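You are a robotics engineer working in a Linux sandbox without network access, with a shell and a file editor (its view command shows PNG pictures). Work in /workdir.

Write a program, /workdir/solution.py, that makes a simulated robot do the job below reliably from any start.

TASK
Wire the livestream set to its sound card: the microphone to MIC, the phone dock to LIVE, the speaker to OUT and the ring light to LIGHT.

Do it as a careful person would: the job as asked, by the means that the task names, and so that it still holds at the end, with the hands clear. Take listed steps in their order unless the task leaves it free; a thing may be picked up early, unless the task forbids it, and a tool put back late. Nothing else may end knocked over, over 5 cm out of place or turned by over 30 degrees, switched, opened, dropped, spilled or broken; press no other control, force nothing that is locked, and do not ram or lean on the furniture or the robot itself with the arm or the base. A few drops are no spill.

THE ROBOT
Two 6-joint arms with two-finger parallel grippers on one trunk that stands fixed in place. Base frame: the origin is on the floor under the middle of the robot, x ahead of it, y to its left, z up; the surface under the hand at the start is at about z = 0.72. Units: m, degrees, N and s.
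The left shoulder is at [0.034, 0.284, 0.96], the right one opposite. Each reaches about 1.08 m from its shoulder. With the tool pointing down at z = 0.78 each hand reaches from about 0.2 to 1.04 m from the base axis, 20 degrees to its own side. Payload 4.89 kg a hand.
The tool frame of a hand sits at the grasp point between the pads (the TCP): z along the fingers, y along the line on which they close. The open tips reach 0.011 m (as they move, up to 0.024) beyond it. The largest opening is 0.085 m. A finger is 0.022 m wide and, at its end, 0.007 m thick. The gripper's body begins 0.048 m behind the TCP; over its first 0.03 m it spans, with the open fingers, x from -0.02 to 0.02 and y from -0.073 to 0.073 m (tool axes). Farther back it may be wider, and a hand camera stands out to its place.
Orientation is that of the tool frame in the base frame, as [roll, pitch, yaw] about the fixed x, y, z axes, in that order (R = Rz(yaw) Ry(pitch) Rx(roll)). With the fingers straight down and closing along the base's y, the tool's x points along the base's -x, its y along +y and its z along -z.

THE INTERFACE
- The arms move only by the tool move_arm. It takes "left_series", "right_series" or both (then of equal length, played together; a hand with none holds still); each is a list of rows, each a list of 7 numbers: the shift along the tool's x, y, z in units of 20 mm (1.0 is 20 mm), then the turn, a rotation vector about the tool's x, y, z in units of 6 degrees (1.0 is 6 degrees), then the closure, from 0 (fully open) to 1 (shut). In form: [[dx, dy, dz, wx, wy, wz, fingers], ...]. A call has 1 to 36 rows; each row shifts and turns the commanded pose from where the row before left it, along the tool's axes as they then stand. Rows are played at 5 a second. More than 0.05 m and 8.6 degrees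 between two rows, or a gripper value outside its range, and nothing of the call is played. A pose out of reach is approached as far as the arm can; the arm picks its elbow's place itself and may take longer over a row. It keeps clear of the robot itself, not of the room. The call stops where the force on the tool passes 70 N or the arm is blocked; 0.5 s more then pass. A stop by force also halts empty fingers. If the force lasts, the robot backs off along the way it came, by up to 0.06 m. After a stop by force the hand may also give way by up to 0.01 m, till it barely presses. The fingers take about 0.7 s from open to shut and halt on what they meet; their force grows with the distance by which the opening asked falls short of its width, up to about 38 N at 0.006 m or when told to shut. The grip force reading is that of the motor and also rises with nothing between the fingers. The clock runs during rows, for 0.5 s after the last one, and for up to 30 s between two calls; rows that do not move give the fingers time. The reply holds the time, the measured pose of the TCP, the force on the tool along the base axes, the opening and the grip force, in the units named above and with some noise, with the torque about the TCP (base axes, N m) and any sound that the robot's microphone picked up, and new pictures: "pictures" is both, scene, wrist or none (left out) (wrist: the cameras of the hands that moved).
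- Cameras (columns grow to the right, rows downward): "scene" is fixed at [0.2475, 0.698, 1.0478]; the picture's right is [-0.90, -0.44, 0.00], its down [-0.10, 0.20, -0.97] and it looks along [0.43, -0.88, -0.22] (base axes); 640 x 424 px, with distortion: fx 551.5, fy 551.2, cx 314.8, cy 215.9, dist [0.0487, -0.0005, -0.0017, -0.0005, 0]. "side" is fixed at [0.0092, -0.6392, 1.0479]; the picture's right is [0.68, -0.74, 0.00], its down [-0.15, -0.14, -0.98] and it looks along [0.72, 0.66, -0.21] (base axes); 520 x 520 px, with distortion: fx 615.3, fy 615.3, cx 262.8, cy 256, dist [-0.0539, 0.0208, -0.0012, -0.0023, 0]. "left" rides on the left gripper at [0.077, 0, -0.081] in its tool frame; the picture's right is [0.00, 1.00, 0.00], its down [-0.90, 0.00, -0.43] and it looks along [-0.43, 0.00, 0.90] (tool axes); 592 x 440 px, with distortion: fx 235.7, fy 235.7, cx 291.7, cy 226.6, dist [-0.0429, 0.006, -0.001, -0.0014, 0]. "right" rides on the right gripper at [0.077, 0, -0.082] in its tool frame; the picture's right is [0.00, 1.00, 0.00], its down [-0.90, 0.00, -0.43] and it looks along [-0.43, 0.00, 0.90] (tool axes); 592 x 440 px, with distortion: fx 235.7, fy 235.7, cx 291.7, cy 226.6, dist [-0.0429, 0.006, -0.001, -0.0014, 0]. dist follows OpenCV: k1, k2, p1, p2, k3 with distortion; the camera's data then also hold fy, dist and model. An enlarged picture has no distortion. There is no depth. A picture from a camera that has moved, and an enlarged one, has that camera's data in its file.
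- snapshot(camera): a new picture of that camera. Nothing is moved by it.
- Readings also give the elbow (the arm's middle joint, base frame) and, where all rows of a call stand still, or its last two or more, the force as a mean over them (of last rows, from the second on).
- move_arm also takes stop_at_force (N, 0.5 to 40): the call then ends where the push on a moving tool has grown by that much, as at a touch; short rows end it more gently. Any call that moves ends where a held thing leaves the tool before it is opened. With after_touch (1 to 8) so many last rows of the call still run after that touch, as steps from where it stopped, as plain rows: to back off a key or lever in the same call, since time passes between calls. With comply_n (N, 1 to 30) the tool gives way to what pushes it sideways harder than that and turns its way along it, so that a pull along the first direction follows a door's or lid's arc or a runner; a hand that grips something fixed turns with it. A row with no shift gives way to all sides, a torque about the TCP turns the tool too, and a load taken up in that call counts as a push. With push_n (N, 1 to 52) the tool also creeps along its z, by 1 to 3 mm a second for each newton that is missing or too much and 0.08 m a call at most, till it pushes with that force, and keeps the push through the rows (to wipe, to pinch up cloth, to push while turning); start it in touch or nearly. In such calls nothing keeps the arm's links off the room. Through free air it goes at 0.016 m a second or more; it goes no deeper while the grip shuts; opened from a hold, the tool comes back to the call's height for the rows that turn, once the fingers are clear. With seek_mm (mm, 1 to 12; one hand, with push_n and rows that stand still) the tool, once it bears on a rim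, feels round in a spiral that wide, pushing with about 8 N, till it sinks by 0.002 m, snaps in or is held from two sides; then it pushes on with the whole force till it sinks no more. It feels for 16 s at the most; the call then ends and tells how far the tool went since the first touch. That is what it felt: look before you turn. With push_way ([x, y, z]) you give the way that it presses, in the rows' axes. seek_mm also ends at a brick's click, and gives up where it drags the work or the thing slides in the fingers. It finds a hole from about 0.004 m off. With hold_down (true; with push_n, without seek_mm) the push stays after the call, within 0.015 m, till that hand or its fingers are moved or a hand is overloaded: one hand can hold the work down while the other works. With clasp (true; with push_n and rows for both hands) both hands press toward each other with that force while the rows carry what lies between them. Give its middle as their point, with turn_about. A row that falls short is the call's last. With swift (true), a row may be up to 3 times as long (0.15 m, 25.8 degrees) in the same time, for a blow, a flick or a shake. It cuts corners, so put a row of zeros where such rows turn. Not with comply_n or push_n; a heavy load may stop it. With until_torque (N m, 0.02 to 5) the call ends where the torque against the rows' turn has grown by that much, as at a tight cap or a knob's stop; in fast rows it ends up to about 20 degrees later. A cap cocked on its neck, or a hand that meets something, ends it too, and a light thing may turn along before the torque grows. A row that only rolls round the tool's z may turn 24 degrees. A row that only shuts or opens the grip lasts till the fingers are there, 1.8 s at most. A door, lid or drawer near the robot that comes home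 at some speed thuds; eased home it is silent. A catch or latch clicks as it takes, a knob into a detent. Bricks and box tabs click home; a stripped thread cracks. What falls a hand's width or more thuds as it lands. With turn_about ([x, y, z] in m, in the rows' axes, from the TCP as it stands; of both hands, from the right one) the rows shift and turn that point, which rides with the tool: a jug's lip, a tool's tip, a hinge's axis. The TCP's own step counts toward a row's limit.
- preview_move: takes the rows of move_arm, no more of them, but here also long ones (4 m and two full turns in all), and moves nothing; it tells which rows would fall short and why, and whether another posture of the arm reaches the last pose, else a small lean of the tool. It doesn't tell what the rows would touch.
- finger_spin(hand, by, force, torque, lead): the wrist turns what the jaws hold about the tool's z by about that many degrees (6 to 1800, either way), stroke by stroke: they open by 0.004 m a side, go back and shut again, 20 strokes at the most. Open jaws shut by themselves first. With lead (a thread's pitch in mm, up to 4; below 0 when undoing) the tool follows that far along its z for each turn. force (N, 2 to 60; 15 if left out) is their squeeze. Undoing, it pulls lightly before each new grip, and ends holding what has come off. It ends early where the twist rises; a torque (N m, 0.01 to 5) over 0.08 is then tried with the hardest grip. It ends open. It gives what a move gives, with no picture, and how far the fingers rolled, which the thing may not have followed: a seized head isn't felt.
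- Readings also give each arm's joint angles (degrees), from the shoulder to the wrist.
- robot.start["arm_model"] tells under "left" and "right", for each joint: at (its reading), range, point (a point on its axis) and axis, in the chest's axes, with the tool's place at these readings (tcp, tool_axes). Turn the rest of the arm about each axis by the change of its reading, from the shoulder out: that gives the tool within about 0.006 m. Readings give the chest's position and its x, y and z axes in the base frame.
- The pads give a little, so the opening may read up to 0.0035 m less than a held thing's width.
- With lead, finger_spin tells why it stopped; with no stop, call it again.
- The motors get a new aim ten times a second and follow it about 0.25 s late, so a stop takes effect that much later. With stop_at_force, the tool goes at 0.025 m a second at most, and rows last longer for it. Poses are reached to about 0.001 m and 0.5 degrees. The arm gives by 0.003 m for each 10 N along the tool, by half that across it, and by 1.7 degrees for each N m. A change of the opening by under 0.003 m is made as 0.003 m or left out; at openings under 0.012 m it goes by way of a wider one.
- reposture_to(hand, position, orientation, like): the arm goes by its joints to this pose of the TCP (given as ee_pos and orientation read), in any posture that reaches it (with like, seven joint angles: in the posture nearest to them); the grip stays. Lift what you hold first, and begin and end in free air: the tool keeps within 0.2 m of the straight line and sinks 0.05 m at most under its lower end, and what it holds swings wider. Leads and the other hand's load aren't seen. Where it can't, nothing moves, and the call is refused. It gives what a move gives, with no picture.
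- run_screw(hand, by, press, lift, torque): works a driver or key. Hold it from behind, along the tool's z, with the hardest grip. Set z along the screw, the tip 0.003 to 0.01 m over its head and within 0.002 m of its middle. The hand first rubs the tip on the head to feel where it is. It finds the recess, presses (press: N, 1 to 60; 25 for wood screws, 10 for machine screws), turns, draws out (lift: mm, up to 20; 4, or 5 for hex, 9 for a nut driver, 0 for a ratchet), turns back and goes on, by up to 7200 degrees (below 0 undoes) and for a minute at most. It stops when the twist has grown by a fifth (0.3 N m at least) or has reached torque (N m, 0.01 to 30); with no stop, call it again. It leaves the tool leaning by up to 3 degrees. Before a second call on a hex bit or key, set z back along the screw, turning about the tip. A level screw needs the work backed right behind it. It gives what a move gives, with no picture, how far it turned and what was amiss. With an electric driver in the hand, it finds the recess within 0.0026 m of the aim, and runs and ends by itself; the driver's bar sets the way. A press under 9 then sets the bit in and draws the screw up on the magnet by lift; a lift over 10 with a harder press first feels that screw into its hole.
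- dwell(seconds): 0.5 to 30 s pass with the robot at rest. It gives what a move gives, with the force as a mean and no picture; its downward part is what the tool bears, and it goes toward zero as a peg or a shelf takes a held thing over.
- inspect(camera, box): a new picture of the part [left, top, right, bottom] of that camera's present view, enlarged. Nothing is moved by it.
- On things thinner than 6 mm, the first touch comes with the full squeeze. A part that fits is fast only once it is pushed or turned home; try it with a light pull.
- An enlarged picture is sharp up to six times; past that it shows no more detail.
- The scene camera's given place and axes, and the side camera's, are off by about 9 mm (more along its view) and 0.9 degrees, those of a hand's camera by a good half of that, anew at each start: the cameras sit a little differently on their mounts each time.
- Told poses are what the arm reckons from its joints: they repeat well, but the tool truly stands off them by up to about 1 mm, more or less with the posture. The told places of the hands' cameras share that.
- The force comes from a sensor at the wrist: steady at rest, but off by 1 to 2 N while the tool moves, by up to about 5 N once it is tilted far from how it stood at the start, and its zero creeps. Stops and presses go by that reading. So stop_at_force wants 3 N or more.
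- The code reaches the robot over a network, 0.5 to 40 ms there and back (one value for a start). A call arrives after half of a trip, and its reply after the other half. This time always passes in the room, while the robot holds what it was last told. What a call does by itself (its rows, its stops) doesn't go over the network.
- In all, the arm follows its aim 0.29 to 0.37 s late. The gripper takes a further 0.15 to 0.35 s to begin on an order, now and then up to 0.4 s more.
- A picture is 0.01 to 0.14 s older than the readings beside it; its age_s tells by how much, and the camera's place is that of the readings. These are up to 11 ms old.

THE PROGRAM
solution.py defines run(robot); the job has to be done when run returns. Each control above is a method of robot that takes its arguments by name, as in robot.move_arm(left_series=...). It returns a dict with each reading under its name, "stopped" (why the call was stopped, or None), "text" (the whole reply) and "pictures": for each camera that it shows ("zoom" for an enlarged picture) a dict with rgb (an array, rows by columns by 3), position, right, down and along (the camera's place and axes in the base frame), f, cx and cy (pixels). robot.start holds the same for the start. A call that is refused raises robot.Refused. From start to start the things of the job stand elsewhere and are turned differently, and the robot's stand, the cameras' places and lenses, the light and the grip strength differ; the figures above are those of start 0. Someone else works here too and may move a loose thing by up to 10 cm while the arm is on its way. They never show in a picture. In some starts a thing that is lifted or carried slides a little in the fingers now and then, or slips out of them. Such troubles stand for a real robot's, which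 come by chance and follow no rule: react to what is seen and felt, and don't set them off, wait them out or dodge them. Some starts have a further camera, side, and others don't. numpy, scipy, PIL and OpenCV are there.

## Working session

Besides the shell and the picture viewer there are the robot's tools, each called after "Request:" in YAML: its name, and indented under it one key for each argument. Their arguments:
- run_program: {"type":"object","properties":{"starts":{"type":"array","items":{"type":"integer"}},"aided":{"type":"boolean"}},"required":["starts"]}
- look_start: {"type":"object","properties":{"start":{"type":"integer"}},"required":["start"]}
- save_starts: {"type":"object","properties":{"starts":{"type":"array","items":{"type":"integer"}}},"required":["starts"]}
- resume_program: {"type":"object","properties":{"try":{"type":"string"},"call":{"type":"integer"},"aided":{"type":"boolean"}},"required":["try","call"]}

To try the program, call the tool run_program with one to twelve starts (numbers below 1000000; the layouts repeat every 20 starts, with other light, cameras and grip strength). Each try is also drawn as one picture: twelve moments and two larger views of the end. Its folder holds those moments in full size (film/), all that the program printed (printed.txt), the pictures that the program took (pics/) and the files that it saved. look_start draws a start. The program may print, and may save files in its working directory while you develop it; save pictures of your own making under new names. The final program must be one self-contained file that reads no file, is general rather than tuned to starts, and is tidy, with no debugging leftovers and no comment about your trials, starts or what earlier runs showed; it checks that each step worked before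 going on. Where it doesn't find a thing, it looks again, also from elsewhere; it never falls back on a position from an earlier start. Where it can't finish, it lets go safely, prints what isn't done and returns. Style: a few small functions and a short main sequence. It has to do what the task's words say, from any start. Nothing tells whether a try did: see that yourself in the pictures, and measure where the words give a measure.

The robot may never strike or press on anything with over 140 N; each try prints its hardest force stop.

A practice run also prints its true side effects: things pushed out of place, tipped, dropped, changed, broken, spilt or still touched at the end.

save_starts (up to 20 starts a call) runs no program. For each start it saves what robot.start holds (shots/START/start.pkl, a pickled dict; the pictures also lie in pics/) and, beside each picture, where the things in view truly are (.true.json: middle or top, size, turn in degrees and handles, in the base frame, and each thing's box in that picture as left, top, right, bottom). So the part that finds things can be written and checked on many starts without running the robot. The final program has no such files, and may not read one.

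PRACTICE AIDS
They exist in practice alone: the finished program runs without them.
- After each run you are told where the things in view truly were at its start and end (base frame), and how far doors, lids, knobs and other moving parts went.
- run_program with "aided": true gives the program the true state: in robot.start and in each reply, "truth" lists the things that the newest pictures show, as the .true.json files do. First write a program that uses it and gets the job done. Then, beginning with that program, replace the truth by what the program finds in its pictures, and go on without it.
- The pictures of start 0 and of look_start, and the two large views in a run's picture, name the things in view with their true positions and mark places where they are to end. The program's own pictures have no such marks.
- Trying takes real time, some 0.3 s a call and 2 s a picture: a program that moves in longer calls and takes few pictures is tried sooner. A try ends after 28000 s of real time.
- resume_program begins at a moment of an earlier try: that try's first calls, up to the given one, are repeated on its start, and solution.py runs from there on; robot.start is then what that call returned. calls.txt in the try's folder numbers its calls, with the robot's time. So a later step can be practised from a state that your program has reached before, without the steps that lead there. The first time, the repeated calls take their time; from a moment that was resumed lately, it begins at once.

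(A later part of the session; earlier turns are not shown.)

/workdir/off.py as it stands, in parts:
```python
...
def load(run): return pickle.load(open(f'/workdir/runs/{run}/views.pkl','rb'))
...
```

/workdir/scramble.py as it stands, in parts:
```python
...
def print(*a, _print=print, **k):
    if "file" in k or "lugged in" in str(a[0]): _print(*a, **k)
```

View /workdir/v/ends.png

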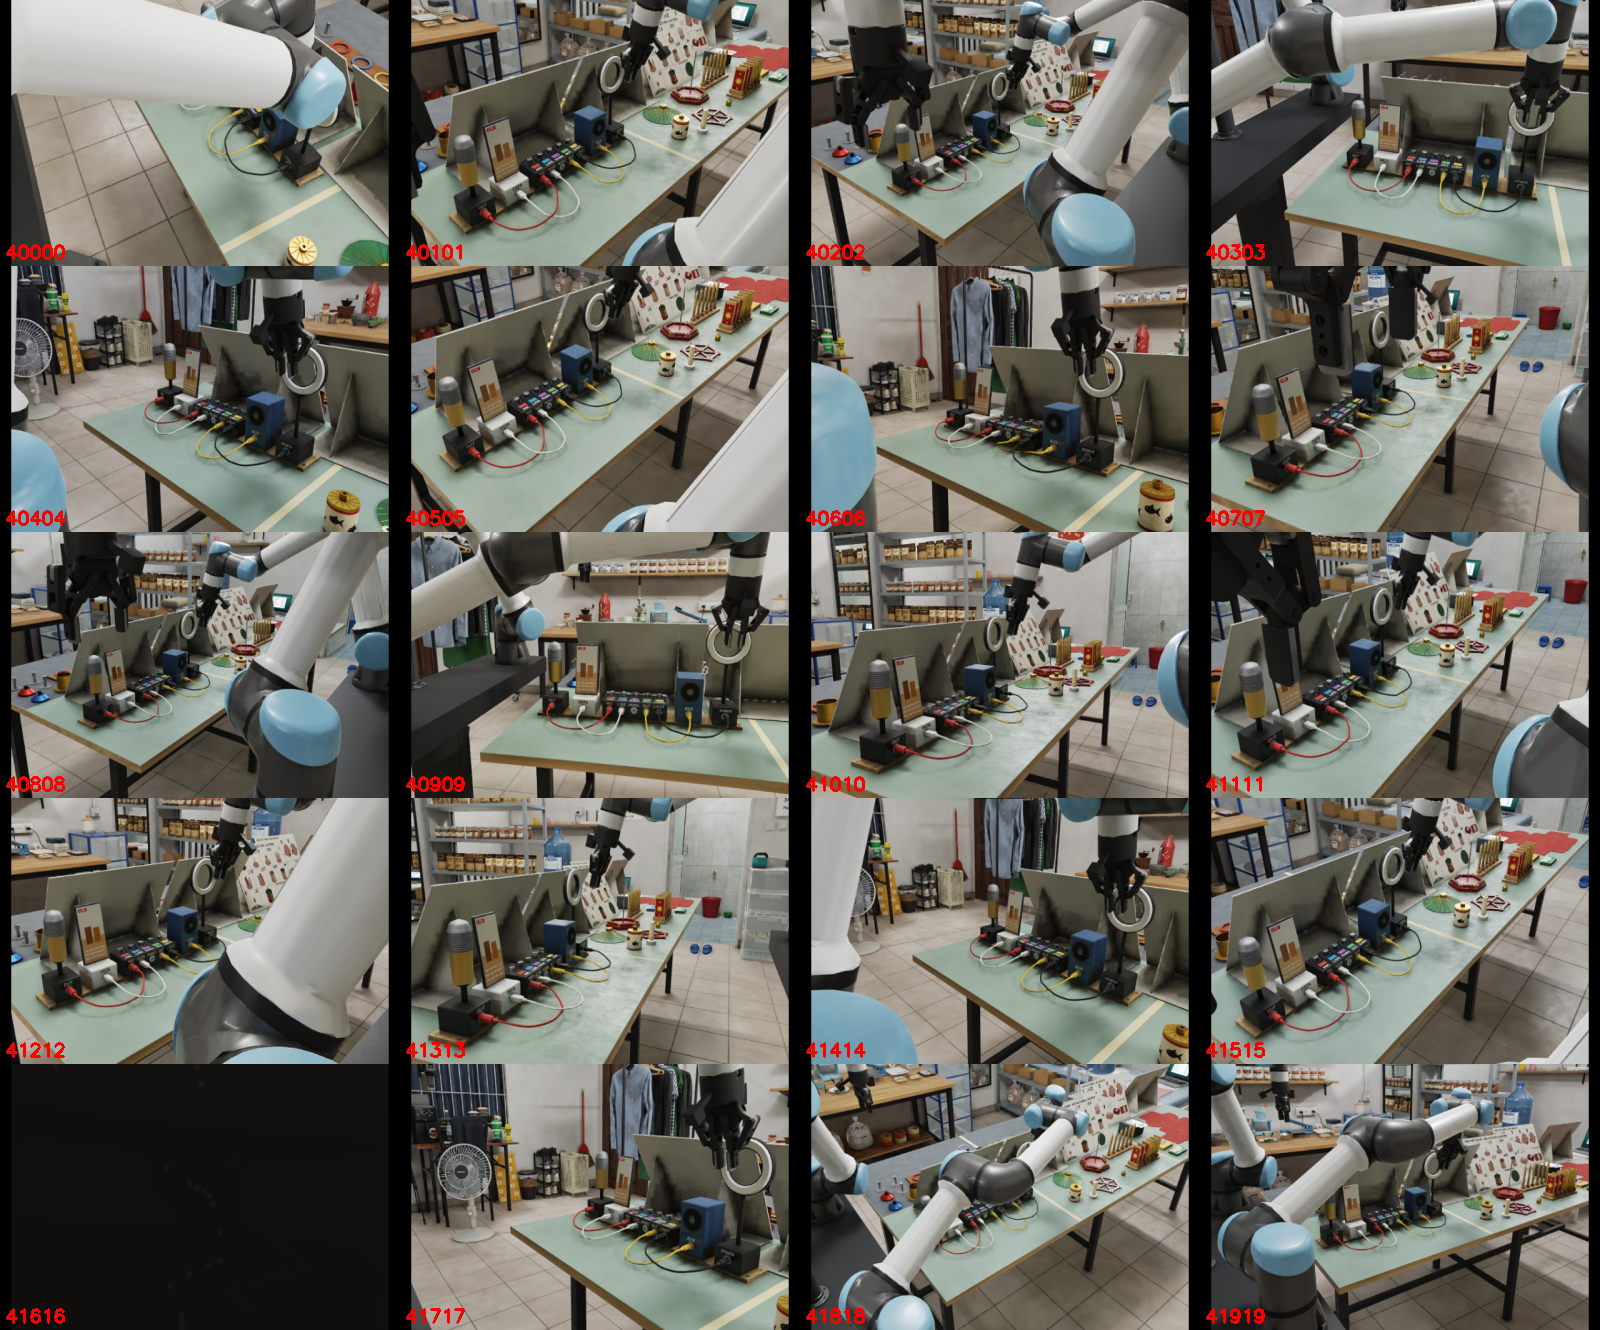

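View /workdir/v/m.png

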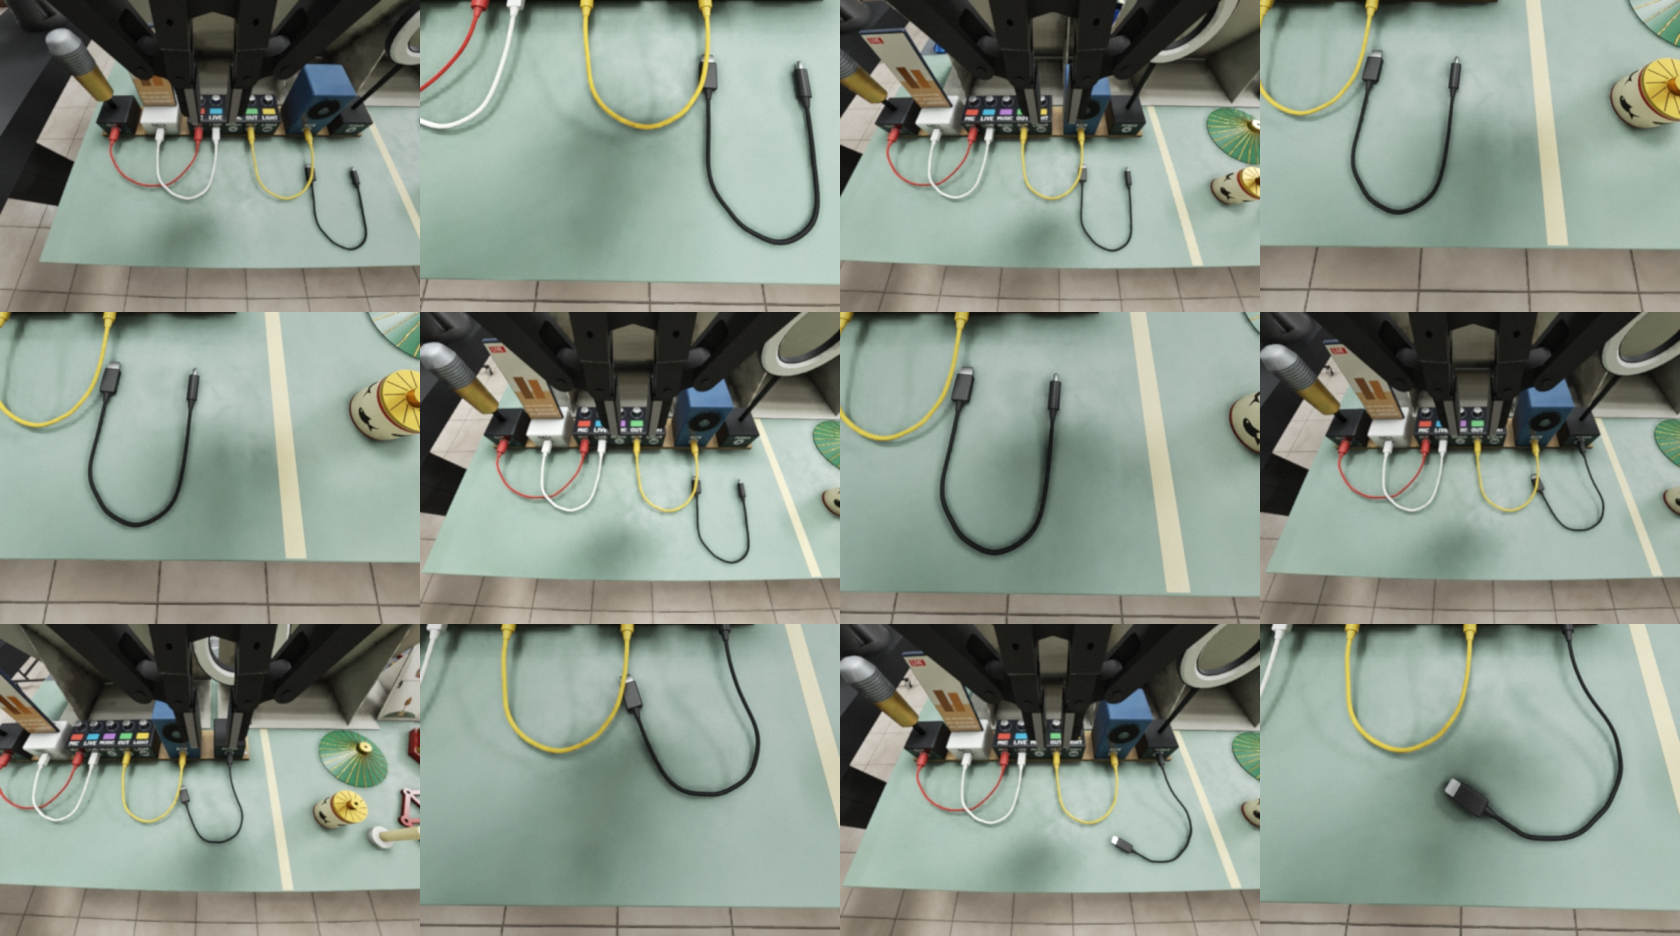

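```bash
cd /workdir && python3 - <<'EOF'
import glob,json,numpy as np,pickle,os
np.set_printoptions(precision=3,suppress=True)
for r in sorted(glob.glob('runs/04[01]_*')):
    out=[]
    for c in ('scene','side'):
        f=f'{r}/pics/000_{c}.json'
        if os.path.exists(f):
            p=np.array(json.load(open(f))['position']); out+=[c,p,round(float(np.linalg.norm(p[:2]-[0.35,0.55])),2)]
    l=np.array(json.load(open(f'{r}/pics/000_left.json'))['position'])
    print(r[14:],*out,'| left cam',l)
EOF
```

```text
40000 scene [ 0.299 -0.633  1.434] 1.18 side [0.115 0.601 1.136] 0.24 | left cam [0.427 0.243 1.165]
40101 scene [0.064 0.571 1.307] 0.29 side [-0.061 -0.892  1.193] 1.5 | left cam [0.524 0.345 1.119]
40202 scene [-0.089  0.832  1.325] 0.52 side [0.678 0.746 1.129] 0.38 | left cam [0.442 0.21  1.123]
40303 scene [ 0.767 -0.83   1.252] 1.44 side [ 0.393 -1.653  1.214] 2.2 | left cam [0.466 0.137 1.156]
40404 scene [ 0.032 -0.692  1.165] 1.28 side [-0.238  1.294  1.208] 0.95 | left cam [0.452 0.185 1.121]
40505 scene [0.088 0.494 1.302] 0.27 side [ 0.02  -0.565  1.202] 1.16 | left cam [0.455 0.178 1.099]
40606 scene [ 0.024 -0.627  1.052] 1.22 side [0.23  0.711 1.113] 0.2 | left cam [0.457 0.17  1.122]
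40707 scene [0.235 0.731 1.164] 0.21 side [ 0.06  -0.547  1.164] 1.14 | left cam [0.549 0.324 1.112]
40808 scene [-0.075  0.884  1.226] 0.54 side [ 0.171 -0.667  1.051] 1.23 | left cam [0.454 0.179 1.105]
40909 scene [ 0.682 -0.898  1.088] 1.49 side [ 0.044 -0.772  1.071] 1.36 | left cam [0.569 0.145 1.078]
41010 scene [0.209 0.785 1.059] 0.27 side [ 0.057 -0.537  1.058] 1.13 | left cam [0.582 0.394 1.127]
41111 scene [0.188 0.628 1.198] 0.18 side [-0.084 -0.905  1.21 ] 1.52 | left cam [0.437 0.222 1.173]
41212 scene [0.017 0.53  1.153] 0.33 side [ 0.008 -0.594  1.153] 1.19 | left cam [0.456 0.169 1.108]
41313 scene [0.313 0.779 1.058] 0.23 side [ 0.102 -0.952  1.27 ] 1.52 | left cam [0.476 0.345 1.079]
41414 scene [ 0.057 -0.559  1.12 ] 1.15 side [0.247 0.711 1.032] 0.19 | left cam [0.589 0.224 1.132]
41515 scene [0.155 0.541 1.309] 0.19 side [-0.178 -0.851  1.247] 1.5 | left cam [0.525 0.238 1.119]
41616 scene [0.092 0.462 1.352] 0.27 side [-0.093 -0.895  1.141] 1.51 | left cam [0.603 0.289 1.144]
41717 scene [ 0.101 -0.691  1.055] 1.27 side [0.176 0.616 1.054] 0.19 | left cam [0.559 0.189 1.105]
41818 scene [-0.071 -0.907  1.649] 1.52 side [ 0.936 -0.854  1.072] 1.52 | left cam [0.474 0.094 1.18 ]
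41919 scene [-0.091 -1.081  1.324] 1.69 side [ 1.196 -0.527  1.205] 1.37 | left cam [0.471 0.118 1.173]
```

View /workdir/runs/041_start41616/film.png

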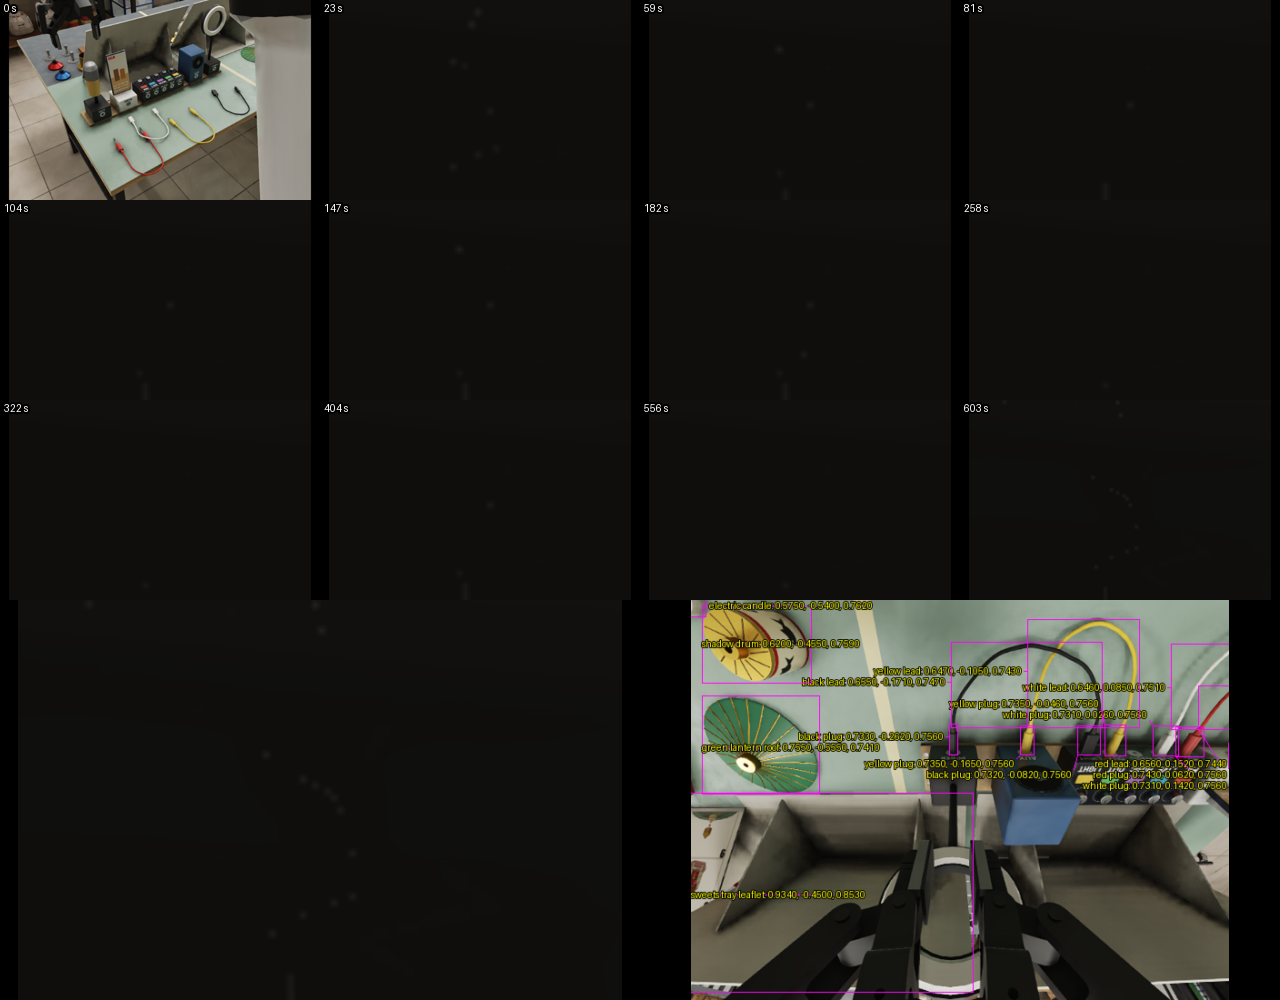

